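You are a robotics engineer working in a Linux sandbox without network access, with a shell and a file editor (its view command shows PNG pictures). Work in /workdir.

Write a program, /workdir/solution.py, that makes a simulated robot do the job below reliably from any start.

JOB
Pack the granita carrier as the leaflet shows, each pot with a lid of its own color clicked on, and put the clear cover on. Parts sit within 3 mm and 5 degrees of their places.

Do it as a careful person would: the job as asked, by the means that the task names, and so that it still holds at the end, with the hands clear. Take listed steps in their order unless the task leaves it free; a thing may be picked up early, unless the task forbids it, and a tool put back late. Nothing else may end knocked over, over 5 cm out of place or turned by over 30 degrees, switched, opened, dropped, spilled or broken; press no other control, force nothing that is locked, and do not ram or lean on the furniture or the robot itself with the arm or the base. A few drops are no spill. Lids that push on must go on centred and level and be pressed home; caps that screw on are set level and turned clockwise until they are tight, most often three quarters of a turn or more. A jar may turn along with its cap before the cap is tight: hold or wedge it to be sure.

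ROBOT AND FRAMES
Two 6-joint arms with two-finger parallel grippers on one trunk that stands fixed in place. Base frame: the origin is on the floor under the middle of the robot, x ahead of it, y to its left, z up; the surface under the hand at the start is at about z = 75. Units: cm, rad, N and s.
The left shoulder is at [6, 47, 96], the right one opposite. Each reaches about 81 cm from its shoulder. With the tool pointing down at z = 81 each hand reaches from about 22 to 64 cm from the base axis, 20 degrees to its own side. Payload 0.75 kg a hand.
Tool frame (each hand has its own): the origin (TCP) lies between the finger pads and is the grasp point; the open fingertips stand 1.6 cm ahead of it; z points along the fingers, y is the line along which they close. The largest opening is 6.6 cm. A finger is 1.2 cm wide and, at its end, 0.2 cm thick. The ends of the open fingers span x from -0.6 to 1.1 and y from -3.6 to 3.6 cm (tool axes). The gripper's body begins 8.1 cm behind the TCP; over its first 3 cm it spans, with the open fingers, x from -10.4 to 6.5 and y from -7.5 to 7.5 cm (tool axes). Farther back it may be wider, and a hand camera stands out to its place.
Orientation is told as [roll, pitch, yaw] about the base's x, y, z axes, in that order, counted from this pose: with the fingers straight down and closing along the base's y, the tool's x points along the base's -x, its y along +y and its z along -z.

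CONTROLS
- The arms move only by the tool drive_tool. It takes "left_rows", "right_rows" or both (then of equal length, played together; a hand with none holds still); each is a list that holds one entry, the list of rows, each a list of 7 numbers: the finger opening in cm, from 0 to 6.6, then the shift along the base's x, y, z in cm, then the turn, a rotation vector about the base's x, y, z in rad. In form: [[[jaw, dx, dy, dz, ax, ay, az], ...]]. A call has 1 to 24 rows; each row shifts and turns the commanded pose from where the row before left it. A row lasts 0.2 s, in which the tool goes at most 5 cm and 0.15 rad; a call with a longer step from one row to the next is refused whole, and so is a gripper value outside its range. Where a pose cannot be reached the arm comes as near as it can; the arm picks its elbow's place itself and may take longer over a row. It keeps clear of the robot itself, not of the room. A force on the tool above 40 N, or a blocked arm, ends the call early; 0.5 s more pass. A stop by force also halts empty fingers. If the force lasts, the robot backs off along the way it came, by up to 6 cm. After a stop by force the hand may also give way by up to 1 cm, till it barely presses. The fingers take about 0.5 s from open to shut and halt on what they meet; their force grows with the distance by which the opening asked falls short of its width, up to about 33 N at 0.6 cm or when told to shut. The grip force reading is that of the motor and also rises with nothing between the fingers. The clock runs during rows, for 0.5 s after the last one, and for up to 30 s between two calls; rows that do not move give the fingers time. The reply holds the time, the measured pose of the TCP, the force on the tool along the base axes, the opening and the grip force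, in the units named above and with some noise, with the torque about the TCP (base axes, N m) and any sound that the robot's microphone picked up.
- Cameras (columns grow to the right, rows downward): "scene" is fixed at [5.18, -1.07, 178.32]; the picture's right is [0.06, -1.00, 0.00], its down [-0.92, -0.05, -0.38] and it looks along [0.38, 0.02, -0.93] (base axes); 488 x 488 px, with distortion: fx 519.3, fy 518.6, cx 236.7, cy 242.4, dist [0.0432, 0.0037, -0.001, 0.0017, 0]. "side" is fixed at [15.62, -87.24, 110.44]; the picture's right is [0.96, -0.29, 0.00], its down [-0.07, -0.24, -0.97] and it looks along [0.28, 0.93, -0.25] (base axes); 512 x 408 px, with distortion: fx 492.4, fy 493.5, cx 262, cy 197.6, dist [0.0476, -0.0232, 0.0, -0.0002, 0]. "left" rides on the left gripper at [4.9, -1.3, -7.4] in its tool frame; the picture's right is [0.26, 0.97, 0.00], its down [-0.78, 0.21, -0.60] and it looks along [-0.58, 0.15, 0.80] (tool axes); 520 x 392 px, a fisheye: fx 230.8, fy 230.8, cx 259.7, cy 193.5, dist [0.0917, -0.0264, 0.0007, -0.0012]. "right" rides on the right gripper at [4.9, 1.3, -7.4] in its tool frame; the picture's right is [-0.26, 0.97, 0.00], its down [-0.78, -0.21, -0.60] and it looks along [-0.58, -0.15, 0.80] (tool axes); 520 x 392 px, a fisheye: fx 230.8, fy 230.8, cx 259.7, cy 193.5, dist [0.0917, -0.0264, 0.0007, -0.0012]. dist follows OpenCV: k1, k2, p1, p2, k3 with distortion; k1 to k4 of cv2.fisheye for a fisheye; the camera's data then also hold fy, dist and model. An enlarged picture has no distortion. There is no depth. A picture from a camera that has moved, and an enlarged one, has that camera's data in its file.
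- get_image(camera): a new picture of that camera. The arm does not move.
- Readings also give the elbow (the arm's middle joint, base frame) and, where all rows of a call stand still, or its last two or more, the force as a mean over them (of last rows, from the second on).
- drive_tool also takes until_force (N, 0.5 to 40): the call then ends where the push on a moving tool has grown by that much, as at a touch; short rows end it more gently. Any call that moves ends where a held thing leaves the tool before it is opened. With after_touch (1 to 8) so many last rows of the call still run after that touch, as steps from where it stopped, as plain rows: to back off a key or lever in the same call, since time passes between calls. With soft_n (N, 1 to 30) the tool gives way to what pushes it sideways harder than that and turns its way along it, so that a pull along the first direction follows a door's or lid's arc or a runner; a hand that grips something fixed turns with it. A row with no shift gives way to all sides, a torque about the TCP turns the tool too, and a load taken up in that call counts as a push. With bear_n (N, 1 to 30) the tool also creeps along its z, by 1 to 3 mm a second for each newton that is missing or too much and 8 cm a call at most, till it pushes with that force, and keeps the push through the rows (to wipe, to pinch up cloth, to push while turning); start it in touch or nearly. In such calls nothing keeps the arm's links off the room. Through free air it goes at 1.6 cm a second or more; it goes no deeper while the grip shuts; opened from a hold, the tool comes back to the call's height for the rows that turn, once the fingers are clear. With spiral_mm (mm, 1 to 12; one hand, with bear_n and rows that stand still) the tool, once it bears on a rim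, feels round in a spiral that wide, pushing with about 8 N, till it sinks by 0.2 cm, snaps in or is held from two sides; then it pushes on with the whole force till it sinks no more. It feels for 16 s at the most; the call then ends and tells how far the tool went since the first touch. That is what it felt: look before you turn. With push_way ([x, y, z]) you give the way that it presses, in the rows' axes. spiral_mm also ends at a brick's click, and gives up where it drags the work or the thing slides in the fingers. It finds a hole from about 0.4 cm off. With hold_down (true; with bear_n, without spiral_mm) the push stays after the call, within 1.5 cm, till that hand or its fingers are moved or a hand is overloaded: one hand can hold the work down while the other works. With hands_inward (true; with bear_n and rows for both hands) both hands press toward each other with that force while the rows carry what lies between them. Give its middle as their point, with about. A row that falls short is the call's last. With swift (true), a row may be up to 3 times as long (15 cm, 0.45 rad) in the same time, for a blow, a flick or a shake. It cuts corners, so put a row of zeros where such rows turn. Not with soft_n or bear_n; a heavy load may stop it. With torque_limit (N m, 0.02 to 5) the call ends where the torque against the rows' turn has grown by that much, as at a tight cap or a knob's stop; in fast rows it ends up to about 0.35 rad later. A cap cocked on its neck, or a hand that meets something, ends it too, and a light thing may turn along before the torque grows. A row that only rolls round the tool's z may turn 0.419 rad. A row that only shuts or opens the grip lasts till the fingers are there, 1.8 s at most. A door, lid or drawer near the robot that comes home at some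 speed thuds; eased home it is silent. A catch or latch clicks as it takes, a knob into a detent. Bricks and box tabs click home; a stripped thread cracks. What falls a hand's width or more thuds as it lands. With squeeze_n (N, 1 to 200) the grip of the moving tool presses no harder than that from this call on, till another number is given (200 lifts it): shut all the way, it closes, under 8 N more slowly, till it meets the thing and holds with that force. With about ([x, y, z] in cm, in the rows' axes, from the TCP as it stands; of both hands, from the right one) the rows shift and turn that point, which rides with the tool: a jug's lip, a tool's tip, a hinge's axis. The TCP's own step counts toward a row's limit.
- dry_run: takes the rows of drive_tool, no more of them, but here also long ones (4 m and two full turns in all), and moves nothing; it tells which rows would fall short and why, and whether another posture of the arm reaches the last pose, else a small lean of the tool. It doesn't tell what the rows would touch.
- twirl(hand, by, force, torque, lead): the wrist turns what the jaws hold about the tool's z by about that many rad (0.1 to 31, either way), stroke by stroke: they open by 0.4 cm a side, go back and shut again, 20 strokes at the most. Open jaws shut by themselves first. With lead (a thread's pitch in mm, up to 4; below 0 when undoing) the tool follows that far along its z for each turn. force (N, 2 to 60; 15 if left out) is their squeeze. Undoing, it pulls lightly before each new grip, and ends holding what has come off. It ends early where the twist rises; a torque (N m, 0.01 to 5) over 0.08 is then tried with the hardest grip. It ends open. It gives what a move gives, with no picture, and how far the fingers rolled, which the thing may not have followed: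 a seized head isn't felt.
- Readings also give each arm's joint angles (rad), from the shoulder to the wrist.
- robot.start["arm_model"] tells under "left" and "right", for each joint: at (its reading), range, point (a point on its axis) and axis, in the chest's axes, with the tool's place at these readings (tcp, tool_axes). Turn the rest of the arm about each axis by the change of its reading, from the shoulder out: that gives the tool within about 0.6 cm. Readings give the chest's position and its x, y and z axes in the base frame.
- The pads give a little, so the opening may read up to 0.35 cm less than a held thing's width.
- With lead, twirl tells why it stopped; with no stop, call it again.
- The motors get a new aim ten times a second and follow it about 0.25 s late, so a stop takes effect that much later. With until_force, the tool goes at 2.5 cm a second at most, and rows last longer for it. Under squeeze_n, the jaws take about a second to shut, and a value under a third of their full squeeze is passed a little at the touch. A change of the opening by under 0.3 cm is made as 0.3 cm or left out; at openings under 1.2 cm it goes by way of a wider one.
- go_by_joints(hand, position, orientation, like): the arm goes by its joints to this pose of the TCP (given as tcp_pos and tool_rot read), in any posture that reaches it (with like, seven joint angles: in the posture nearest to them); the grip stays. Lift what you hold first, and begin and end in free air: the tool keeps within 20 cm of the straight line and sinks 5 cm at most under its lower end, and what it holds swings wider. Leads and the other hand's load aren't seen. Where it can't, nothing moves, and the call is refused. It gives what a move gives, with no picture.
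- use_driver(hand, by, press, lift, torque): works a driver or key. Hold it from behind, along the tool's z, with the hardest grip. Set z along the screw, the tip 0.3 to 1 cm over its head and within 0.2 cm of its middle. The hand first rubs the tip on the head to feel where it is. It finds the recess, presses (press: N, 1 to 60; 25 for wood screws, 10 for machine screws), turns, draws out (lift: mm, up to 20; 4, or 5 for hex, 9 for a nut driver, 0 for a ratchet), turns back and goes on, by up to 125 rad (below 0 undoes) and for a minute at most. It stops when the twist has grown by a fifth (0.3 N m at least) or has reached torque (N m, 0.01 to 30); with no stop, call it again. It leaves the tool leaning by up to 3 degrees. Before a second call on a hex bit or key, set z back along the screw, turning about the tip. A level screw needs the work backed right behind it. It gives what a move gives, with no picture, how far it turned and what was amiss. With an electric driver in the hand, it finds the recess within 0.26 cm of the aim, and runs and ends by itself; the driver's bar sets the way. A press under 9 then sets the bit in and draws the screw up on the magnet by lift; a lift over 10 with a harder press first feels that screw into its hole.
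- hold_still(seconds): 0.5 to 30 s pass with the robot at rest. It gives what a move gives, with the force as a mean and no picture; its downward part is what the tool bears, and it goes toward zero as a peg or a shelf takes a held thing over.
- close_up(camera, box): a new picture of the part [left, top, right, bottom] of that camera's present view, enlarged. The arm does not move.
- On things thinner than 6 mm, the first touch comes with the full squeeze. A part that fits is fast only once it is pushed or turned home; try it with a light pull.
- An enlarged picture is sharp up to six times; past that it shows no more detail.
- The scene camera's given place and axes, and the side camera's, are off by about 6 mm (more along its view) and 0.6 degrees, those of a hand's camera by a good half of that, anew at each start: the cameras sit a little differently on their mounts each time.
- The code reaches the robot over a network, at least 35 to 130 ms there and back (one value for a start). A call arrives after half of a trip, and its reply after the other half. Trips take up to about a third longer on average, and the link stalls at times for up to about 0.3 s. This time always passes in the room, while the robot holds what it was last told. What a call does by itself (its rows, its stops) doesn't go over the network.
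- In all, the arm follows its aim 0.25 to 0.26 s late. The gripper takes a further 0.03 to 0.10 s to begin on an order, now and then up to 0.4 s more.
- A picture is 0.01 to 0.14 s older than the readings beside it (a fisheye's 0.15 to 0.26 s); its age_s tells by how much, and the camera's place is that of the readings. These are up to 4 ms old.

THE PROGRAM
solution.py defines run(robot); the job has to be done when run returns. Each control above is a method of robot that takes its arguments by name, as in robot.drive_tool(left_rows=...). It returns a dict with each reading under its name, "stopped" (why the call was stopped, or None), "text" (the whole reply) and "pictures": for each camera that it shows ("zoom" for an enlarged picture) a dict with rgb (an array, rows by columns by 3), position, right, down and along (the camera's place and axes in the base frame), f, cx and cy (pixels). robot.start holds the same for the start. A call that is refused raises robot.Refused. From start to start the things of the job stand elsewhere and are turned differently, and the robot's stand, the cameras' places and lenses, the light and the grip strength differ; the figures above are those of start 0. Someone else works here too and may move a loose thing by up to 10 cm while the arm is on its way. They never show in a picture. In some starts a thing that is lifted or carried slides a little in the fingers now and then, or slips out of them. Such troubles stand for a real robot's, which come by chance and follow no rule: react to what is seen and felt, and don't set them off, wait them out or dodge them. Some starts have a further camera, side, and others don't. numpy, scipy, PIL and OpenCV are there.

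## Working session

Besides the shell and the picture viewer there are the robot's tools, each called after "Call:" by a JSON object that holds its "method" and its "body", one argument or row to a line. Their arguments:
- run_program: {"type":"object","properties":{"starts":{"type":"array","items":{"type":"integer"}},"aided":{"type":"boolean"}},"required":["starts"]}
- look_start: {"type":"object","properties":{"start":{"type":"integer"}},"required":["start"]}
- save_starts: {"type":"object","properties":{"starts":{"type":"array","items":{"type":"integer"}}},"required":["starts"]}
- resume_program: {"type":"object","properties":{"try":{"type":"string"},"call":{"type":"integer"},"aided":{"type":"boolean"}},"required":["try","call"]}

Start 0 reads:
time: 0.0
left_tcp_pos: [34.88, 22.98, 104.36]
left_tool_rot: [0.009, 0.012, -0.002]
left_contact_force: [0.5, 0.1, -0.4]
left_ft_torque: [0.0, -0.03, -0.01]
left_gripper_width: 6.61
left_gripper_force: 0.1
left_joint angles: [0.693, 0.065, 0.0, 1.546, 0.002, 1.545, 0.691]
left_elbow: [12.11, 42.01, 125.61]
right_tcp_pos: [33.92, -9.43, 97.07]
right_tool_rot: [-0.012, 0.007, 0.005]
right_contact_force: [0.1, 0.7, -0.4]
right_ft_torque: [-0.01, 0.02, 0.03]
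right_gripper_width: 6.61
right_gripper_force: 0.1
right_joint angles: [0.932, 0.408, 0.0, 1.3, 0.0, 1.447, 0.925]
right_elbow: [16.4, -33.1, 121.23]
chest position: [0.0, -0.0, 96.01]
chest axes: [[1.0, 0.0, 0.0], [0.0, 1.0, 0.0], [0.0, 0.0, 1.0]]
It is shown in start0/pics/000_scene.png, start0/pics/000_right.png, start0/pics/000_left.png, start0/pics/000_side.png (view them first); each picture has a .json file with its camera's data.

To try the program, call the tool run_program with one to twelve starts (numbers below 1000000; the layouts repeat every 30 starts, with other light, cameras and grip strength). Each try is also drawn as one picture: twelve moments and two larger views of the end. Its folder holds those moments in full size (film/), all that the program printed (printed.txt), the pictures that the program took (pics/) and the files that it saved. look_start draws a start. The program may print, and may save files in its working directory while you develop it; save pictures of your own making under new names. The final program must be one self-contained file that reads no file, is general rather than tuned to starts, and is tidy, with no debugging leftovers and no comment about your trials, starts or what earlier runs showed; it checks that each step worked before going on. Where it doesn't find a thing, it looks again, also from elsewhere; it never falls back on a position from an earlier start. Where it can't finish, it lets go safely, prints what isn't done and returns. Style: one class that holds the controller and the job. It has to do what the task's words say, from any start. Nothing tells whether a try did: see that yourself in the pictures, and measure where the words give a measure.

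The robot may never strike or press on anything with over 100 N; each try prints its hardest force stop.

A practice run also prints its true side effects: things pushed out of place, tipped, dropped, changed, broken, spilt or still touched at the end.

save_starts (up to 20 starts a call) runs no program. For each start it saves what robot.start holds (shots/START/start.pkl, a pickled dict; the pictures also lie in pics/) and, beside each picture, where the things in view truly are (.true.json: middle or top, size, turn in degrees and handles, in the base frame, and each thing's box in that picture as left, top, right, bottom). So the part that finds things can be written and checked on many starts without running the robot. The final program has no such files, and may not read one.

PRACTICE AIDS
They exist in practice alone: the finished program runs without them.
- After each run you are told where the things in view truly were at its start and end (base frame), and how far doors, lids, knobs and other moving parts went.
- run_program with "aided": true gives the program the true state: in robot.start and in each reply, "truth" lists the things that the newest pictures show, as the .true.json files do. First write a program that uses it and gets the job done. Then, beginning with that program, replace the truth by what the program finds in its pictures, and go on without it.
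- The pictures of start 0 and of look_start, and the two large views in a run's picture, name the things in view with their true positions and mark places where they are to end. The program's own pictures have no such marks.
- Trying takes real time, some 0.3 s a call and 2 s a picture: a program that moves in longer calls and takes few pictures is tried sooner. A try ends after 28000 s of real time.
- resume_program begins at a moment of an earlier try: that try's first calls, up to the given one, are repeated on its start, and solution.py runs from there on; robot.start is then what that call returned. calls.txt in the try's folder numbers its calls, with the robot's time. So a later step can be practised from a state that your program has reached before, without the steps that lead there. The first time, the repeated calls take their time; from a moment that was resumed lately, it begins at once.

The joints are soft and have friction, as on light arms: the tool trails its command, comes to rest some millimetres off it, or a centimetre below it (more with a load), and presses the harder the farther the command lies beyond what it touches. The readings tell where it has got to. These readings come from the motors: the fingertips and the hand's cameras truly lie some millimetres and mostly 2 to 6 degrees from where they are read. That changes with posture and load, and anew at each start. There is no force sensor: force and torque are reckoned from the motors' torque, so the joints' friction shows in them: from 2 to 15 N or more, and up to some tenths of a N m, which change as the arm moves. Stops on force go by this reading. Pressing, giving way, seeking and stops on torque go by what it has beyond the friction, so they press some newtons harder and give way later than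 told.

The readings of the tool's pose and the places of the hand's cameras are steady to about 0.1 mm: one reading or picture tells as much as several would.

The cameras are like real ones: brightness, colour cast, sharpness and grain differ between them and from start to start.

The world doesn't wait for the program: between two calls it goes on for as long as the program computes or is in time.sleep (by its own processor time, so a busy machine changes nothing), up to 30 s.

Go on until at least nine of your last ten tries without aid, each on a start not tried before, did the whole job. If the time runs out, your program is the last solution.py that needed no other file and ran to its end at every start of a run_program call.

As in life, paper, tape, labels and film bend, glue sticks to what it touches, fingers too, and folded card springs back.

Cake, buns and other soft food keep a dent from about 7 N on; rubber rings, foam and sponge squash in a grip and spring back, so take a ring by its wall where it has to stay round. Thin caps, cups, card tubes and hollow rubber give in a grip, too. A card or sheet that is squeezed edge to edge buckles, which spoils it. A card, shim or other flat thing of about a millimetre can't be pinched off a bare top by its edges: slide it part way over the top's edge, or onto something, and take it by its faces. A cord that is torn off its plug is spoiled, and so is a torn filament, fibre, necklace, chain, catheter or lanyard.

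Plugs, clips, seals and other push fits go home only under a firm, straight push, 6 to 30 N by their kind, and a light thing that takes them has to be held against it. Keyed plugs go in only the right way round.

```bash
cd /workdir; ls -laR . | head -50; cat start0/pics/*.json; nproc; free -g; python3 -c "import cv2, scipy, numpy; print(cv2.__version__, scipy.__version__, numpy.__version__)"; pip list 2>/dev/null
```

```text
.:
total 16
drwxr-xr-x  4 agent agent 4096 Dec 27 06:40 .
drwxr-xr-x 22 root  root  4096 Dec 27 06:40 ..
drwxr-xr-x  2 agent agent 4096 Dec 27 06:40 pics
drwxr-xr-x  3 agent agent 4096 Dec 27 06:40 start0

./pics:
total 8
drwxr-xr-x 2 agent agent 4096 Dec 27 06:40 .
drwxr-xr-x 4 agent agent 4096 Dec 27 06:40 ..

./start0:
total 12
drwxr-xr-x 3 agent agent 4096 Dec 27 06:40 .
drwxr-xr-x 4 agent agent 4096 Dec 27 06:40 ..
drwxr-xr-x 2 agent agent 4096 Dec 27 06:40 pics

./start0/pics:
total 1368
drwxr-xr-x 2 agent agent   4096 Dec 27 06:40 .
drwxr-xr-x 3 agent agent   4096 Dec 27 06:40 ..
-rw-r--r-- 1 agent agent    271 Jan  1  1970 000_left.json
-rw-r--r-- 1 agent agent 296530 Jan  1  1970 000_left.png
-rw-r--r-- 1 agent agent    273 Jan  1  1970 000_right.json
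-rw-r--r-- 1 agent agent 318774 Jan  1  1970 000_right.png
-rw-r--r-- 1 agent agent    272 Jan  1  1970 000_scene.json
-rw-r--r-- 1 agent agent 397012 Jan  1  1970 000_scene.png
-rw-r--r-- 1 agent agent    268 Jan  1  1970 000_side.json
-rw-r--r-- 1 agent agent 359422 Jan  1  1970 000_side.png
{"position": [30.14, 21.6, 111.79], "right": [-0.2546, 0.967, 0.0106], "down": [0.7827, 0.1996, 0.5895], "along": [0.5678, 0.1584, -0.8077], "f": 230.8, "cx": 259.7, "cy": 193.5, "fy": 230.8, "dist": [0.0917, -0.0264, 0.0007, -0.0012], "model": "fisheye", "age_s": 0.211}{"position": [29.15, -8.04, 104.54], "right": [0.2507, 0.968, -0.0131], "down": [0.7807, -0.1942, 0.594], "along": [0.5724, -0.1592, -0.8044], "f": 230.8, "cx": 259.7, "cy": 193.5, "fy": 230.8, "dist": [0.0917, -0.0264, 0.0007, -0.0012], "model": "fisheye", "age_s": 0.233}{"position": [5.18, -1.07, 178.32], "right": [0.0566, -0.9984, 0.0], "down": [-0.9244, -0.0524, -0.3777], "along": [0.3771, 0.0214, -0.9259], "f": 519.3, "cx": 236.7, "cy": 242.4, "fy": 518.6, "dist": [0.0432, 0.0037, -0.001, 0.0017, 0], "model": "radial", "age_s": 0.124}{"position": [15.62, -87.24, 110.44], "right": [0.957, -0.29, 0.0], "down": [-0.0725, -0.2393, -0.9682], "along": [0.2808, 0.9266, -0.25], "f": 492.4, "cx": 262.0, "cy": 197.6, "fy": 493.5, "dist": [0.0476, -0.0232, 0.0, -0.0002, 0], "model": "radial", "age_s": 0.123}2
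               total        used        free      shared  buff/cache   available
Mem:               3           0           3           0           0           3
Swap:              0           0           0
4.12.0 1.16.1 2.3.5
```

View /workdir/start0/pics/000_scene.png

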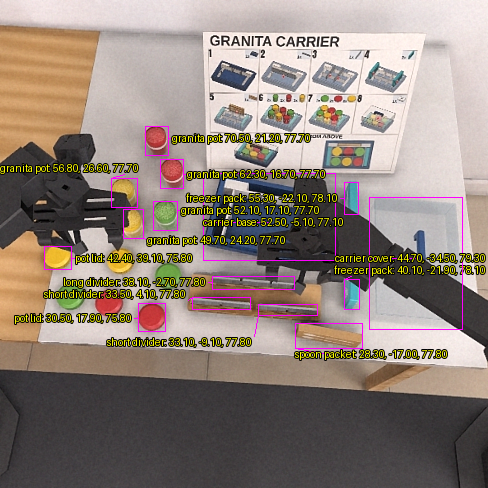

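View /workdir/start0/pics/000_right.png

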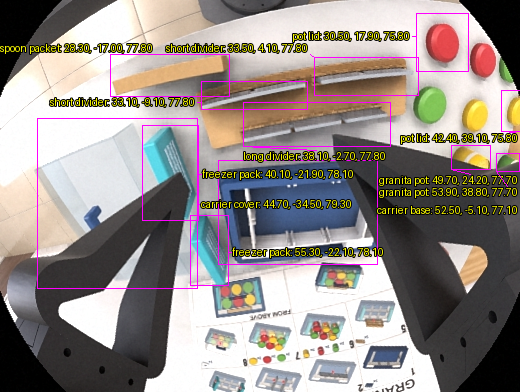

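View /workdir/start0/pics/000_left.png

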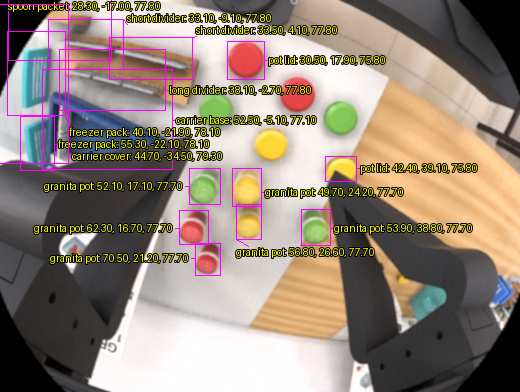

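View /workdir/start0/pics/000_side.png

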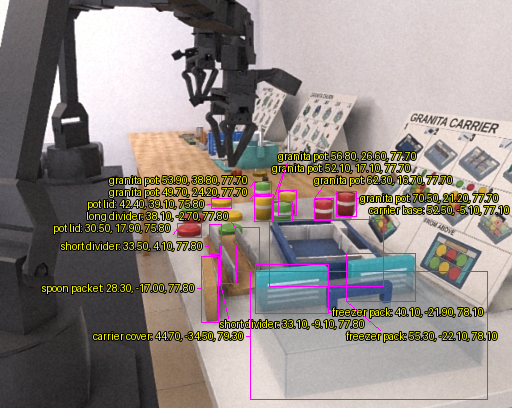

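Call:
{"method": "save_starts", "body": {
  "starts": [0,1,2,3,4,5,6,7,8,9,10,11,12,13,14,15,16,17,18,19]
}}

```text
shots/0: start.pkl, pics/000_scene.true.json, pics/000_right.true.json, pics/000_left.true.json, pics/000_side.true.json
shots/1: start.pkl, pics/000_scene.true.json, pics/000_right.true.json, pics/000_left.true.json, pics/000_side.true.json
shots/2: start.pkl, pics/000_scene.true.json, pics/000_right.true.json, pics/000_left.true.json, pics/000_side.true.json
shots/3: start.pkl, pics/000_scene.true.json, pics/000_right.true.json, pics/000_left.true.json, pics/000_side.true.json
shots/4: start.pkl, pics/000_scene.true.json, pics/000_right.true.json, pics/000_left.true.json, pics/000_side.true.json
shots/5: start.pkl, pics/000_scene.true.json, pics/000_right.true.json, pics/000_left.true.json, pics/000_side.true.json
shots/6: start.pkl, pics/000_scene.true.json, pics/000_right.true.json, pics/000_left.true.json, pics/000_side.true.json
shots/7: start.pkl, pics/000_scene.true.json, pics/000_right.true.json, pics/000_left.true.json, pics/000_side.true.json
shots/8: start.pkl, pics/000_scene.true.json, pics/000_right.true.json, pics/000_left.true.json, pics/000_side.true.json
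shots/9: start.pkl, pics/000_scene.true.json, pics/000_right.true.json, pics/000_left.true.json, pics/000_side.true.json
shots/10: start.pkl, pics/000_scene.true.json, pics/000_right.true.json, pics/000_left.true.json, pics/000_side.true.json
shots/11: start.pkl, pics/000_scene.true.json, pics/000_right.true.json, pics/000_left.true.json, pics/000_side.true.json
shots/12: start.pkl, pics/000_scene.true.json, pics/000_right.true.json, pics/000_left.true.json, pics/000_side.true.json
shots/13: start.pkl, pics/000_scene.true.json, pics/000_right.true.json, pics/000_left.true.json, pics/000_side.true.json
shots/14: start.pkl, pics/000_scene.true.json, pics/000_right.true.json, pics/000_left.true.json, pics/000_side.true.json
shots/15: start.pkl, pics/000_scene.true.json, pics/000_right.true.json, pics/000_left.true.json, pics/000_side.true.json
shots/16: start.pkl, pics/000_scene.true.json, pics/000_right.true.json, pics/000_left.true.json, pics/000_side.true.json
shots/17: start.pkl, pics/000_scene.true.json, pics/000_right.true.json, pics/000_left.true.json, pics/000_side.true.json
shots/18: start.pkl, pics/000_scene.true.json, pics/000_right.true.json, pics/000_left.true.json, pics/000_side.true.json
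shots/19: start.pkl, pics/000_scene.true.json, pics/000_right.true.json, pics/000_left.true.json, pics/000_side.true.json
```

```bash
cd /workdir; ls -R shots | head -40; cat shots/0/pics/*scene*.true.json
```

```text
shots:
0
1
10
11
12
13
14
15
16
17
18
19
2
3
4
5
6
7
8
9

shots/0:
pics
start.pkl

shots/0/pics:
000_left.json
000_left.png
000_left.true.json
000_right.json
000_right.png
000_right.true.json
000_scene.json
000_scene.png
000_scene.true.json
000_side.json
000_side.png
000_side.true.json

{"time_s": 0.0, "things": [{"name": "carrier base", "centre": [52.5, -5.1, 77.1], "size": [25.4, 16.8, 4.2], "yaw": -99.0, "tilt": 0, "foot_top_z": [75.0, 79.2], "box": [203, 173, 335, 260]}, {"name": "long divider", "centre": [38.1, -2.7, 77.8], "size": [17.5, 0.4, 3.2], "yaw": -92.0, "tilt": 0, "foot_top_z": [76.2, 79.4], "box": [212, 276, 294, 289]}, {"name": "short divider", "centre": [33.5, 4.1, 77.8], "size": [11.5, 0.4, 3.2], "yaw": -92.0, "tilt": 0, "foot_top_z": [76.2, 79.4], "box": [192, 297, 250, 309]}, {"name": "freezer pack", "centre": [40.1, -21.9, 78.1], "size": [11.2, 1.8, 6.2], "yaw": -3.0, "tilt": 0, "foot_top_z": [75.0, 81.2], "box": [344, 279, 359, 309]}, {"name": "short divider", "centre": [33.1, -9.1, 77.8], "size": [11.5, 0.4, 3.2], "yaw": -92.0, "tilt": 0, "foot_top_z": [76.2, 79.4], "box": [258, 304, 317, 315]}, {"name": "freezer pack", "centre": [55.3, -22.1, 78.1], "size": [11.2, 1.8, 6.2], "yaw": -1.0, "tilt": 0, "foot_top_z": [75.0, 81.2], "box": [344, 182, 358, 214]}, {"name": "spoon packet", "centre": [28.3, -17.0, 77.8], "size": [12.0, 1.6, 5.6], "yaw": -97.0, "tilt": 0, "foot_top_z": [75.0, 80.6], "box": [295, 323, 362, 348]}, {"name": "granita pot", "centre": [49.7, 24.2, 77.7], "size": [4.7, 4.7, 5.5], "yaw": -93.0, "tilt": 0, "foot_top_z":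 [75.0, 80.5], "box": [123, 209, 143, 238]}, {"name": "granita pot", "centre": [62.3, 16.7, 77.7], "size": [4.7, 4.7, 5.5], "yaw": 164.0, "tilt": 0, "foot_top_z": [75.0, 80.5], "box": [160, 159, 183, 188]}, {"name": "granita pot", "centre": [53.9, 38.8, 77.7], "size": [4.7, 4.7, 5.5], "yaw": -65.0, "tilt": 0, "foot_top_z": [75.0, 80.5]}, {"name": "granita pot", "centre": [52.1, 17.1, 77.7], "size": [4.7, 4.7, 5.5], "yaw": -83.0, "tilt": 0, "foot_top_z": [75.0, 80.5], "box": [153, 201, 177, 230]}, {"name": "granita pot", "centre": [56.8, 26.6, 77.7], "size": [4.7, 4.7, 5.5], "yaw": 162.0, "tilt": 0, "foot_top_z": [75.0, 80.5], "box": [111, 178, 137, 207]}, {"name": "granita pot", "centre": [70.5, 21.2, 77.7], "size": [4.7, 4.7, 5.5], "yaw": 48.0, "tilt": 0, "foot_top_z": [75.0, 80.5], "box": [145, 126, 168, 155]}, {"name": "carrier cover", "centre": [44.7, -34.5, 79.3], "size": [25.3, 16.6, 8.6], "yaw": -2.0, "tilt": 0, "foot_top_z": [75.0, 83.6], "box": [369, 197, 462, 329]}, {"name": "pot lid", "centre": [42.4, 39.1, 75.8], "size": [5.4, 5.4, 1.7], "yaw": -5.0, "tilt": 0, "foot_top_z": [75.0, 76.7], "box": [44, 246, 71, 269]}, {"name": "pot lid", "centre": [30.5, 17.9, 75.8], "size": [5.4, 5.4, 1.7], "yaw": -89.0, "tilt": 0, "foot_top_z": [75.0, 76.7], "box": [138, 303, 165, 331]}]}
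```

```bash
cd /workdir; python3 -c "
import pickle, numpy as np
s=pickle.load(open('shots/0/start.pkl','rb'))
def show(d,ind=0):
    for k,v in d.items():
        if isinstance(v,dict):
            print(' '*ind,k,':'); show(v,ind+2)
        elif isinstance(v,np.ndarray) and v.size>20: print(' '*ind,k,v.shape,v.dtype)
        else: print(' '*ind,k,repr(v)[:1500])
show(s)
"
python3 -c "
from PIL import Image
W=Image.new('RGB',(488*4,488*3))
for i in range(12):
    W.paste(Image.open(f'shots/{i}/pics/000_scene.png'),((i%4)*488,(i//4)*488))
W.save('pics/m.png')
"
```

```text
 stopped None
 text 'time: 0.0\nleft_tcp_pos: [34.88, 22.98, 104.36]\nleft_tool_rot: [0.009, 0.012, -0.002]\nleft_contact_force: [0.5, 0.1, -0.4]\nleft_ft_torque: [0.0, -0.03, -0.01]\nleft_gripper_width: 6.61\nleft_gripper_force: 0.1\nleft_joint angles: [0.693, 0.065, 0.0, 1.546, 0.002, 1.545, 0.691]\nleft_elbow: [12.11, 42.01, 125.61]\nright_tcp_pos: [33.92, -9.43, 97.07]\nright_tool_rot: [-0.012, 0.007, 0.005]\nright_contact_force: [0.1, 0.7, -0.4]\nright_ft_torque: [-0.01, 0.02, 0.03]\nright_gripper_width: 6.61\nright_gripper_force: 0.1\nright_joint angles: [0.932, 0.408, 0.0, 1.3, 0.0, 1.447, 0.925]\nright_elbow: [16.4, -33.1, 121.23]\nchest position: [0.0, -0.0, 96.01]\nchest axes: [[1.0, 0.0, 0.0], [0.0, 1.0, 0.0], [0.0, 0.0, 1.0]]'
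 time 0.0
 left_tcp_pos [34.88, 22.98, 104.36]
 left_tool_rot [0.009, 0.012, -0.002]
 left_contact_force [0.5, 0.1, -0.4]
 left_ft_torque [0.0, -0.03, -0.01]
 left_gripper_width 6.61
 left_gripper_force 0.1
 left_joint angles [0.693, 0.065, 0.0, 1.546, 0.002, 1.545, 0.691]
 left_elbow [12.11, 42.01, 125.61]
 right_tcp_pos [33.92, -9.43, 97.07]
 right_tool_rot [-0.012, 0.007, 0.005]
 right_contact_force [0.1, 0.7, -0.4]
 right_ft_torque [-0.01, 0.02, 0.03]
 right_gripper_width 6.61
 right_gripper_force 0.1
 right_joint angles [0.932, 0.408, 0.0, 1.3, 0.0, 1.447, 0.925]
 right_elbow [16.4, -33.1, 121.23]
 chest position [0.0, -0.0, 96.01]
 chest axes [[1.0, 0.0, 0.0], [0.0, 1.0, 0.0], [0.0, 0.0, 1.0]]
 pictures :
   scene :
     position array([  5.18,  -1.07, 178.32])
     right array([ 0.0566, -0.9984,  0.    ])
     down array([-0.9244, -0.0524, -0.3777])
     along array([ 0.3771,  0.0214, -0.9259])
     f 519.3
     cx 236.7
     cy 242.4
     fy 518.6
     dist array([ 0.0432,  0.0037, -0.001 ,  0.0017,  0.    ])
     model 'radial'
     age_s 0.124
     rgb (488, 488, 3) uint8
   right :
     position array([ 29.15,  -8.04, 104.54])
     right array([ 0.2507,  0.968 , -0.0131])
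     down array([ 0.7807, -0.1942,  0.594 ])
     along array([ 0.5724, -0.1592, -0.8044])
     f 230.8
     cx 259.7
     cy 193.5
     fy 230.8
     dist array([ 0.0917, -0.0264,  0.0007, -0.0012])
     model 'fisheye'
     age_s 0.233
     rgb (392, 520, 3) uint8
   left :
     position array([ 30.14,  21.6 , 111.79])
     right array([-0.2546,  0.967 ,  0.0106])
     down array([0.7827, 0.1996, 0.5895])
     along array([ 0.5678,  0.1584, -0.8077])
     f 230.8
     cx 259.7
     cy 193.5
     fy 230.8
     dist array([ 0.0917, -0.0264,  0.0007, -0.0012])
     model 'fisheye'
     age_s 0.211
     rgb (392, 520, 3) uint8
   side :
     position array([ 15.62, -87.24, 110.44])
     right array([ 0.957, -0.29 ,  0.   ])
     down array([-0.0725, -0.2393, -0.9682])
     along array([ 0.2808,  0.9266, -0.25  ])
     f 492.4
     cx 262.0
     cy 197.6
     fy 493.5
     dist array([ 0.0476, -0.0232,  0.    , -0.0002,  0.    ])
     model 'radial'
     age_s 0.123
     rgb (408, 512, 3) uint8
 arm_model :
   left :
     at [0.69324, 0.06475, 0.0, 1.54706, 0.00209, 1.54497, 0.69045]
     range [[-3.05433, 3.05433], [-1.81514, 1.22173], [0.0, 0.0], [0.03491, 3.10669], [-3.05433, 3.05433], [-1.8326, 2.19911], [-3.05433, 3.05433]]
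     point [[6.0, 47.0, -4.8], [6.0, 47.0, 0.0], [6.0, 47.0, 0.0], [12.07, 41.96, 29.55], [27.44, 29.19, 28.73], [35.12, 22.8, 28.32], [34.98, 22.89, 17.84]]
     axis [[0.0, 0.0, -1.0], [0.6391, 0.7691, 0.0], [0.0, 0.0, 0.0], [0.6391, 0.7691, 0.0], [-0.7685, 0.6385, 0.0411], [0.639, 0.7692, -0.002], [0.0131, -0.0082, 0.9999]]
     slides [False, False, False, False, False, False, False]
     tcp [34.87, 22.97, 8.35]
     tool_axes [[-0.9999, 0.0019, 0.0123], [0.002, 1.0, 0.0082], [-0.0123, 0.0082, -0.9999]]
   right :
     at [0.93166, 0.40823, 0.0, 1.30044, -0.00035, 1.4474, 0.92572]
     range [[-3.05433, 3.05433], [-1.81514, 1.22173], [0.0, 0.0], [0.03491, 3.10669], [-3.05433, 3.05433], [-1.8326, 2.19911], [-3.05433, 3.05433]]
     point [[6.0, -47.0, -4.81], [6.0, -47.0, 0.0], [6.0, -47.0, 0.0], [16.36, -33.06, 25.17], [28.18, -17.16, 22.42], [34.09, -9.21, 21.05], [34.0, -9.33, 10.58]]
     axis [[0.0, 0.0, 1.0], [-0.8026, 0.5965, 0.0], [0.0, 0.0, 0.0], [-0.8026, 0.5965, 0.0], [0.5909, 0.795, -0.1374], [-0.8026, 0.5965, -0.0004], [-0.0083, -0.0118, -0.9999]]
     slides [False, False, False, False, False, False, False]
     tcp [33.93, -9.44, 1.08]
     tool_axes [[-1.0, -0.0051, 0.0076], [-0.0052, 0.9999, -0.0118], [-0.0075, -0.0118, -0.9999]]
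```

View /workdir/pics/m.png

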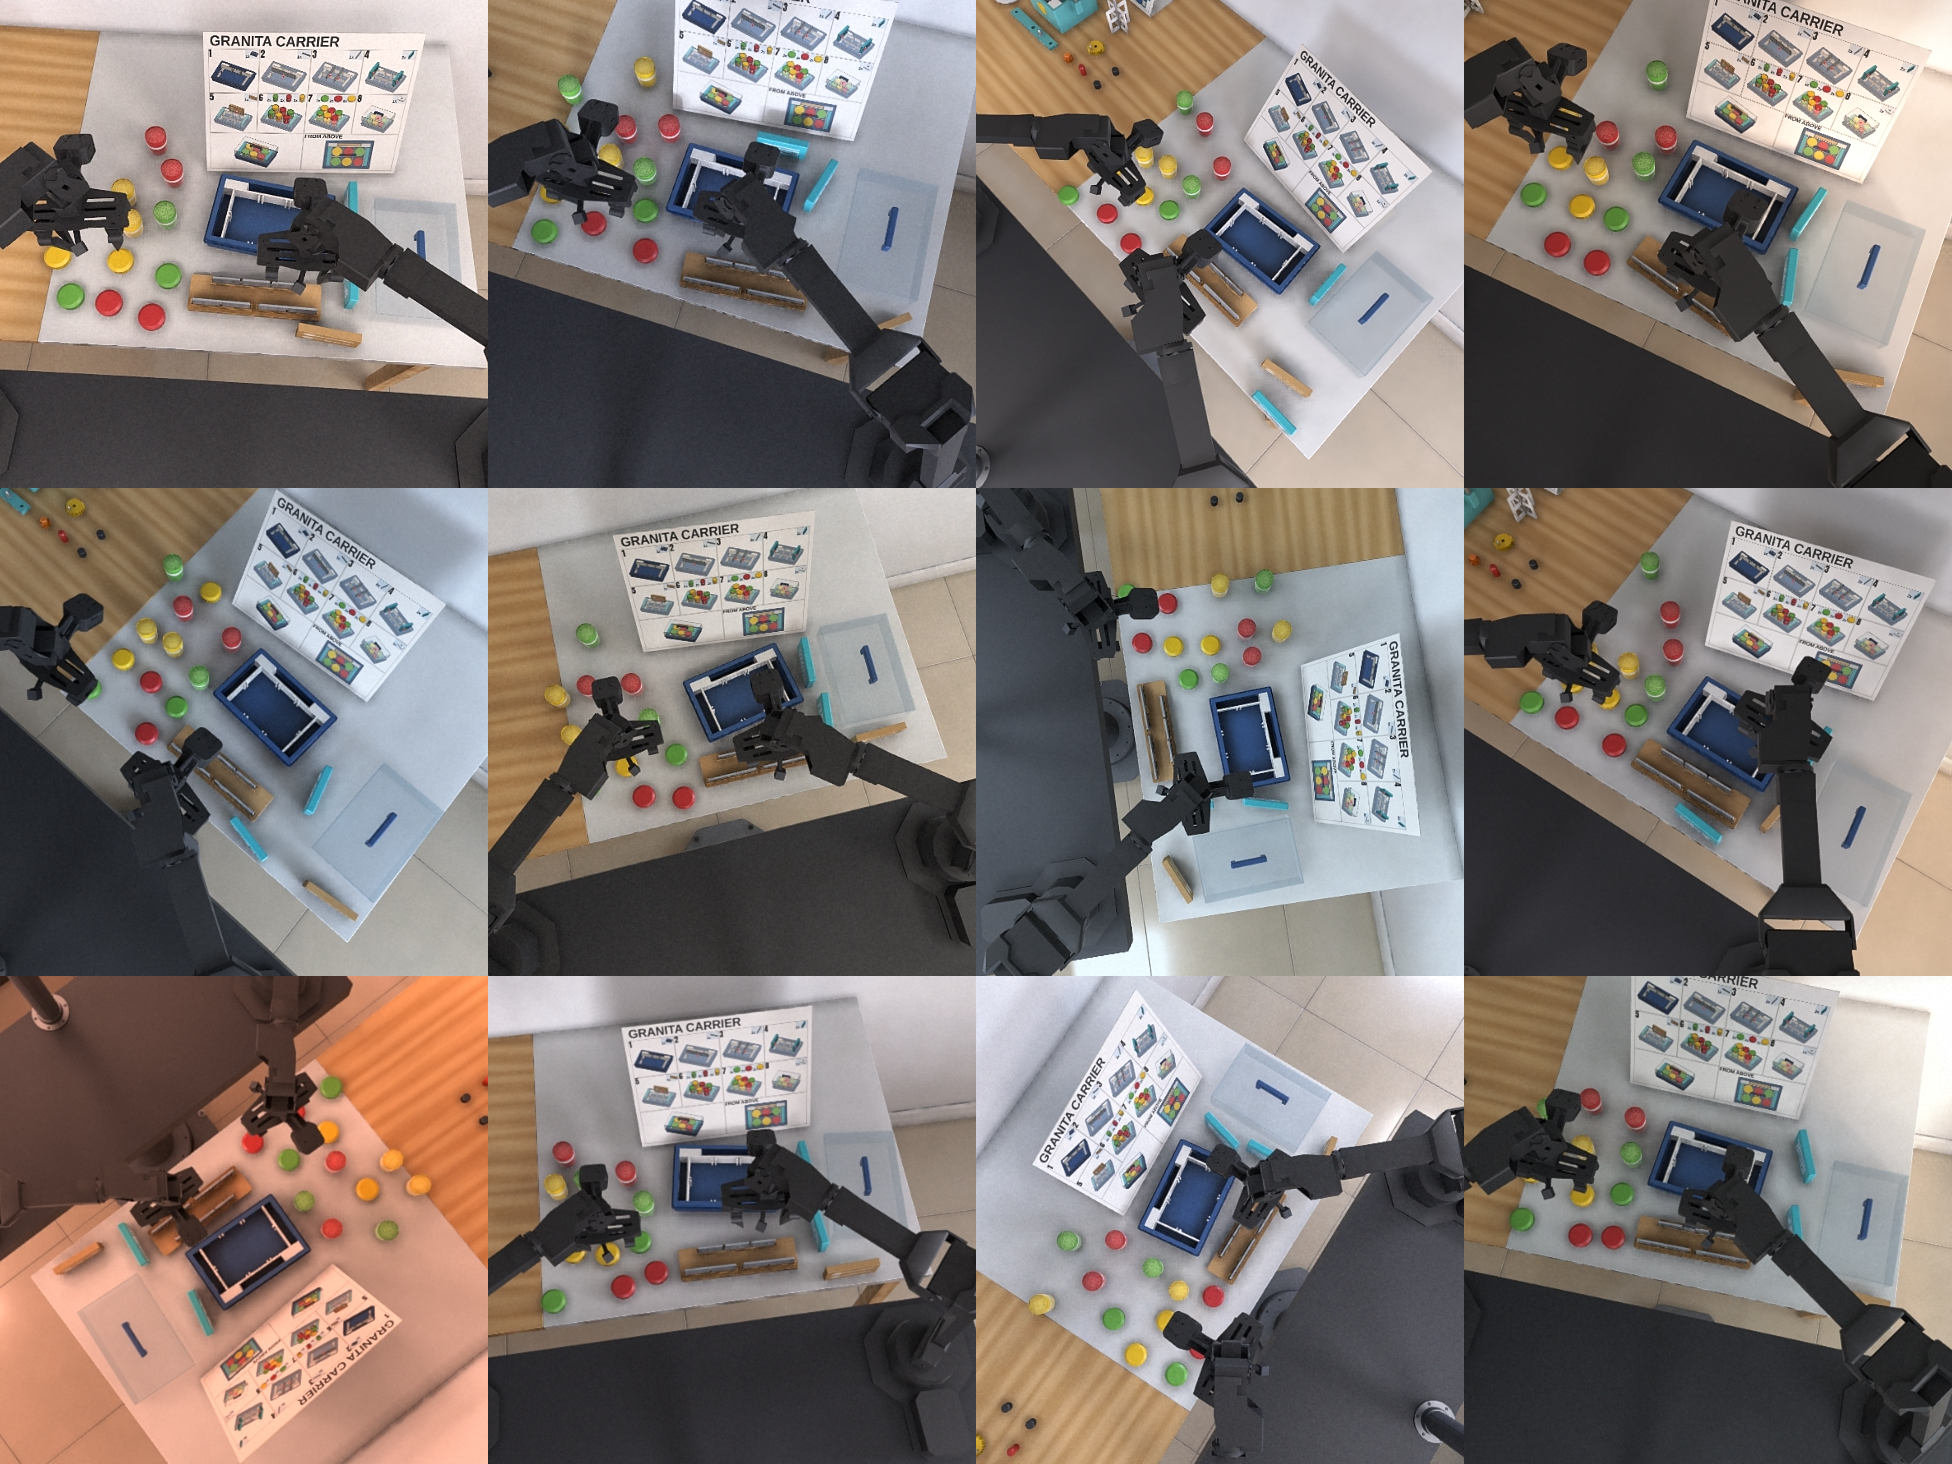

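Call:
{"method": "save_starts", "body": {
  "starts": [20,21,22,23,24,25,26,27,28,29]
}}

```text
shots/20: start.pkl, pics/000_scene.true.json, pics/000_right.true.json, pics/000_left.true.json, pics/000_side.true.json
shots/21: start.pkl, pics/000_scene.true.json, pics/000_right.true.json, pics/000_left.true.json, pics/000_side.true.json
shots/22: start.pkl, pics/000_scene.true.json, pics/000_right.true.json, pics/000_left.true.json, pics/000_side.true.json
shots/23: start.pkl, pics/000_scene.true.json, pics/000_right.true.json, pics/000_left.true.json, pics/000_side.true.json
shots/24: start.pkl, pics/000_scene.true.json, pics/000_right.true.json, pics/000_left.true.json, pics/000_side.true.json
shots/25: start.pkl, pics/000_scene.true.json, pics/000_right.true.json, pics/000_left.true.json, pics/000_side.true.json
shots/26: start.pkl, pics/000_scene.true.json, pics/000_right.true.json, pics/000_left.true.json, pics/000_side.true.json
shots/27: start.pkl, pics/000_scene.true.json, pics/000_right.true.json, pics/000_left.true.json, pics/000_side.true.json
shots/28: start.pkl, pics/000_scene.true.json, pics/000_right.true.json, pics/000_left.true.json, pics/000_side.true.json
shots/29: start.pkl, pics/000_scene.true.json, pics/000_right.true.json, pics/000_left.true.json, pics/000_side.true.json
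```

```bash
cd /workdir; python3 -c "
from PIL import Image
W=Image.new('RGB',(488*4,488*3))
for i in range(12):
    W.paste(Image.open(f'shots/{i+12}/pics/000_scene.png'),((i%4)*488,(i//4)*488))
W.save('pics/m.png')
"
python3 - <<'E'
import json,pickle,numpy as np,glob
for i in range(30):
    s=pickle.load(open(f'/workdir/shots/{i}/start.pkl','rb'))
    p=s['pictures']['scene']
    T={}
    for f in glob.glob(f'/workdir/shots/{i}/pics/*.true.json'):
        for t in json.load(open(f))['things']:
            T[(t['name'],tuple(t['centre']))]=t
    b=[t for t in T.values() if t['name']=='carrier base'][0]
    c=[t for t in T.values() if t['name']=='carrier cover']
    print(i,p['position'],p['f'],p['rgb'].shape,list(s['pictures']),len(T),b['centre'],b['size'],b['yaw'],b['foot_top_z'],[(x['centre'],x['yaw']) for x in c], s['arm_model']['left']['point'][1],s['chest position'])
E
cat > solution.py <<'E'
import numpy as np
def proj(p, X):
    d=np.array(X)-p['position']; z=d@p['along']
    return p['cx']+p['f']*(d@p['right'])/z, p['cy']+p['f']*(d@p['down'])/z
def run(robot):
    s=robot.start
    for t in s.get('truth',[]): print(t)
    r=robot.drive_tool(left_rows=[[[6.6,-1,2,0.5,0,0,0]]*8], right_rows=[[[6.6,-1,-4,1.5,0,0,0]]*8])
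    print(r['text'], list(r['pictures']))
    r=robot.get_image(camera='scene')
    for box in [[195,20,435,180],[200,40,320,135],[310,40,430,135],[300,125,400,175],[205,125,305,175],[195,165,345,270],[180,260,370,360],[340,170,480,340]]:
        r=robot.close_up(camera='scene',box=box)
        z=r['pictures']['zoom']
        print({k:(v if k!='rgb' else v.shape) for k,v in z.items()})
    print(r['text'])
    for box in [[260,210,400,290],[190,210,280,330],[240,250,500,408]]:
        r=robot.close_up(camera='side',box=box)
E
```

```text
0 [  5.18  -1.07 178.32] 519.3 (488, 488, 3) ['scene', 'right', 'left', 'side'] 16 [52.5, -5.1, 77.1] [25.4, 16.8, 4.2] -99.0 [75.0, 79.2] [([44.7, -34.5, 79.3], -2.0)] [6.0, 47.0, 0.0] [0.0, -0.0, 96.01]
1 [  9.78 -12.9  184.01] 520.6 (488, 488, 3) ['scene', 'right', 'left', 'side'] 16 [49.5, -2.2, 77.1] [25.4, 16.8, 4.2] -90.0 [75.0, 79.2] [([49.6, -35.3, 79.3], 2.0)] [6.0, 47.0, 0.0] [0.0, -0.0, 96.01]
2 [ 21.35 -26.54 184.39] 451.5 (488, 488, 3) ['scene', 'right', 'left', 'side'] 16 [58.5, -5.8, 77.1] [25.4, 16.8, 4.2] -85.0 [75.0, 79.2] [([63.0, -36.3, 79.3], 0.0)] [6.0, 47.0, 0.0] [0.01, -0.01, 96.0]
3 [ 11.5  -12.07 180.95] 525.6 (488, 488, 3) ['scene', 'right', 'left', 'side'] 16 [54.4, 1.9, 77.1] [25.4, 16.8, 4.2] -93.0 [75.0, 79.2] [([50.2, -29.5, 79.3], 1.0)] [6.0, 47.0, 0.0] [-0.0, -0.01, 96.01]
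4 [ 27.02 -24.37 190.55] 494.8 (488, 488, 3) ['scene', 'right', 'left', 'side'] 16 [59.7, -7.9, 77.1] [25.4, 16.8, 4.2] -95.0 [75.0, 79.2] [([51.8, -43.2, 79.3], -2.0)] [6.0, 47.0, 0.0] [0.0, -0.01, 96.01]
5 [ 20.78  -2.87 185.49] 454.8 (488, 488, 3) ['scene', 'right', 'left', 'side'] 16 [51.3, -13.9, 77.1] [25.4, 16.8, 4.2] -79.0 [75.0, 79.2] [([49.5, -43.9, 79.3], -1.0)] [6.0, 47.0, 0.0] [0.01, 0.02, 95.99]
6 [ 44.13 -16.92 190.07] 427.5 (488, 488, 3) ['scene', 'right', 'left', 'side'] 16 [54.7, -14.0, 77.1] [25.4, 16.8, 4.2] -87.0 [75.0, 79.2] [([49.5, -44.0, 79.3], 3.0)] [6.0, 47.0, 0.0] [0.0, -0.0, 96.01]
7 [ 10.9  -30.61 186.38] 514.9 (488, 488, 3) ['scene', 'right', 'left', 'side'] 16 [49.0, -15.4, 77.1] [25.4, 16.8, 4.2] -91.0 [75.0, 79.2] [([42.7, -46.7, 79.3], 4.0)] [6.0, 47.0, 0.0] [0.01, 0.0, 96.0]
8 [ 55.4   -1.05 225.4 ] 620.8 (488, 488, 3) ['scene', 'right', 'left', 'side'] 16 [52.2, 2.2, 77.1] [25.4, 16.8, 4.2] -93.0 [75.0, 79.2] [([52.2, -30.5, 79.3], -4.0)] [6.0, 47.0, 0.0] [-0.01, 0.0, 96.0]
9 [-12.65  -5.58 214.35] 637.7 (488, 488, 3) ['scene', 'right', 'left', 'side'] 16 [53.9, -14.9, 77.1] [25.4, 16.8, 4.2] -99.0 [75.0, 79.2] [([47.6, -46.3, 79.3], -6.0)] [6.0, 47.0, 0.0] [-0.02, -0.01, 96.01]
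10 [ 37.52  -0.67 191.5 ] 460.9 (488, 488, 3) ['scene', 'right', 'left', 'side'] 16 [52.7, -13.8, 77.1] [25.4, 16.8, 4.2] -82.0 [75.0, 79.2] [([49.1, -46.2, 79.3], 1.0)] [6.0, 47.0, 0.0] [0.01, 0.0, 96.0]
11 [ 14.96  -8.41 185.75] 486.8 (488, 488, 3) ['scene', 'right', 'left', 'side'] 16 [51.8, -2.0, 77.1] [25.4, 16.8, 4.2] -96.0 [75.0, 79.2] [([45.7, -37.1, 79.3], -2.0)] [6.0, 47.0, 0.0] [0.01, -0.0, 95.99]
12 [  5.41 -16.09 220.4 ] 663.5 (488, 488, 3) ['scene', 'right', 'left', 'side'] 16 [56.5, -3.8, 77.1] [25.4, 16.8, 4.2] -86.0 [75.0, 79.2] [([51.7, -36.1, 79.3], 0.0)] [6.0, 47.0, 0.0] [0.01, -0.01, 96.0]
13 [ 13.59 -14.16 187.35] 513.3 (488, 488, 3) ['scene', 'right', 'left', 'side'] 16 [51.3, -3.9, 77.1] [25.4, 16.8, 4.2] -94.0 [75.0, 79.2] [([55.4, -37.1, 79.3], 3.0)] [6.0, 47.0, 0.0] [-0.02, -0.02, 96.01]
14 [ 17.28   2.31 184.66] 480.9 (488, 488, 3) ['scene', 'right', 'left', 'side'] 16 [51.0, -3.0, 77.1] [25.4, 16.8, 4.2] -90.0 [75.0, 79.2] [([48.6, -31.9, 79.3], 3.0)] [6.0, 47.0, 0.0] [-0.0, 0.01, 95.98]
15 [  6.47  13.87 218.96] 625.4 (488, 488, 3) ['scene', 'right', 'left', 'side'] 16 [53.9, -5.4, 77.1] [25.4, 16.8, 4.2] -94.0 [75.0, 79.2] [([48.0, -36.5, 79.3], 168.0)] [6.0, 47.0, 0.0] [-0.0, -0.01, 96.01]
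16 [ 33.14  13.29 186.62] 471.0 (488, 488, 3) ['scene', 'right', 'left', 'side'] 16 [57.9, -8.9, 77.1] [25.4, 16.8, 4.2] -89.0 [75.0, 79.2] [([51.8, -41.6, 79.3], -4.0)] [6.0, 47.0, 0.0] [-0.02, -0.01, 96.0]
17 [  4.49   3.23 183.84] 482.4 (488, 488, 3) ['scene', 'right', 'left', 'side'] 16 [51.9, -0.6, 77.1] [25.4, 16.8, 4.2] -94.0 [75.0, 79.2] [([53.4, -36.5, 79.3], -4.0)] [6.0, 47.0, 0.0] [0.0, 0.01, 96.0]
18 [ 64.68  12.35 183.44] 456.3 (488, 488, 3) ['scene', 'right', 'left', 'side'] 16 [49.2, -5.8, 77.1] [25.4, 16.8, 4.2] 89.0 [75.0, 79.2] [([47.9, -35.6, 79.3], 8.0)] [6.0, 47.0, 0.0] [0.0, 0.01, 95.99]
19 [ -0.57  19.91 221.22] 633.2 (488, 488, 3) ['scene', 'right', 'left', 'side'] 16 [53.8, -1.8, 77.1] [25.4, 16.8, 4.2] -82.0 [75.0, 79.2] [([49.2, -36.4, 79.3], -3.0)] [6.0, 47.0, 0.0] [-0.01, 0.01, 96.01]
20 [ 14.   -19.91 188.3 ] 542.5 (488, 488, 3) ['scene', 'right', 'left', 'side'] 16 [51.0, 2.0, 77.1] [25.4, 16.8, 4.2] -90.0 [75.0, 79.2] [([50.0, -30.3, 79.3], -5.0)] [6.0, 47.0, 0.0] [0.0, 0.01, 95.98]
21 [ 11.32 -24.08 187.84] 538.6 (488, 488, 3) ['scene', 'right', 'left', 'side'] 16 [52.4, -0.5, 77.1] [25.4, 16.8, 4.2] -90.0 [75.0, 79.2] [([47.5, -37.6, 79.3], -1.0)] [6.0, 47.0, 0.0] [0.01, -0.02, 96.0]
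22 [ 29.41  -2.48 223.46] 659.8 (488, 488, 3) ['scene', 'right', 'left', 'side'] 16 [50.2, -0.7, 77.1] [25.4, 16.8, 4.2] -88.0 [75.0, 79.2] [([50.6, -32.5, 79.3], -176.0)] [6.0, 47.0, 0.0] [0.02, -0.0, 96.0]
23 [ 19.35  -2.62 187.12] 478.4 (488, 488, 3) ['scene', 'right', 'left', 'side'] 16 [52.7, -0.9, 77.1] [25.4, 16.8, 4.2] -92.0 [75.0, 79.2] [([49.9, -37.0, 79.3], 1.0)] [6.0, 47.0, 0.0] [-0.0, 0.01, 96.0]
24 [ 54.9   -9.04 227.87] 599.0 (488, 488, 3) ['scene', 'right', 'left', 'side'] 16 [51.8, -5.1, 77.1] [25.4, 16.8, 4.2] -97.0 [75.0, 79.2] [([51.5, -35.9, 79.3], -5.0)] [6.0, 47.0, 0.0] [-0.0, 0.0, 96.0]
25 [ 10.23 -18.71 181.15] 466.1 (488, 488, 3) ['scene', 'right', 'left', 'side'] 16 [54.6, -7.8, 77.1] [25.4, 16.8, 4.2] -84.0 [75.0, 79.2] [([50.5, -41.2, 79.3], -13.0)] [6.0, 47.0, 0.0] [0.01, -0.02, 96.02]
26 [ 23.68 -27.99 181.09] 392.6 (488, 488, 3) ['scene', 'right', 'left', 'side'] 16 [52.9, -4.5, 77.1] [25.4, 16.8, 4.2] -90.0 [75.0, 79.2] [([49.5, -35.0, 79.3], 0.0)] [6.0, 47.0, 0.0] [0.0, -0.01, 96.0]
27 [ 12.53 -13.14 185.1 ] 478.7 (488, 488, 3) ['scene', 'right', 'left', 'side'] 16 [49.5, -2.7, 77.1] [25.4, 16.8, 4.2] -89.0 [75.0, 79.2] [([52.3, -35.3, 79.3], -2.0)] [6.0, 47.0, 0.0] [0.0, 0.0, 95.99]
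28 [ 65.09  16.16 188.07] 427.1 (488, 488, 3) ['scene', 'right', 'left', 'side'] 16 [53.1, -3.1, 77.1] [25.4, 16.8, 4.2] -96.0 [75.0, 79.2] [([48.7, -34.9, 79.3], -1.0)] [6.0, 47.0, 0.0] [0.01, 0.0, 96.03]
29 [ 56.78  -3.73 185.8 ] 431.8 (488, 488, 3) ['scene', 'right', 'left', 'side'] 16 [59.6, -7.5, 77.1] [25.4, 16.8, 4.2] -95.0 [75.0, 79.2] [([64.7, -41.8, 79.3], 4.0)] [6.0, 47.0, 0.0] [-0.01, -0.0, 95.99]
```

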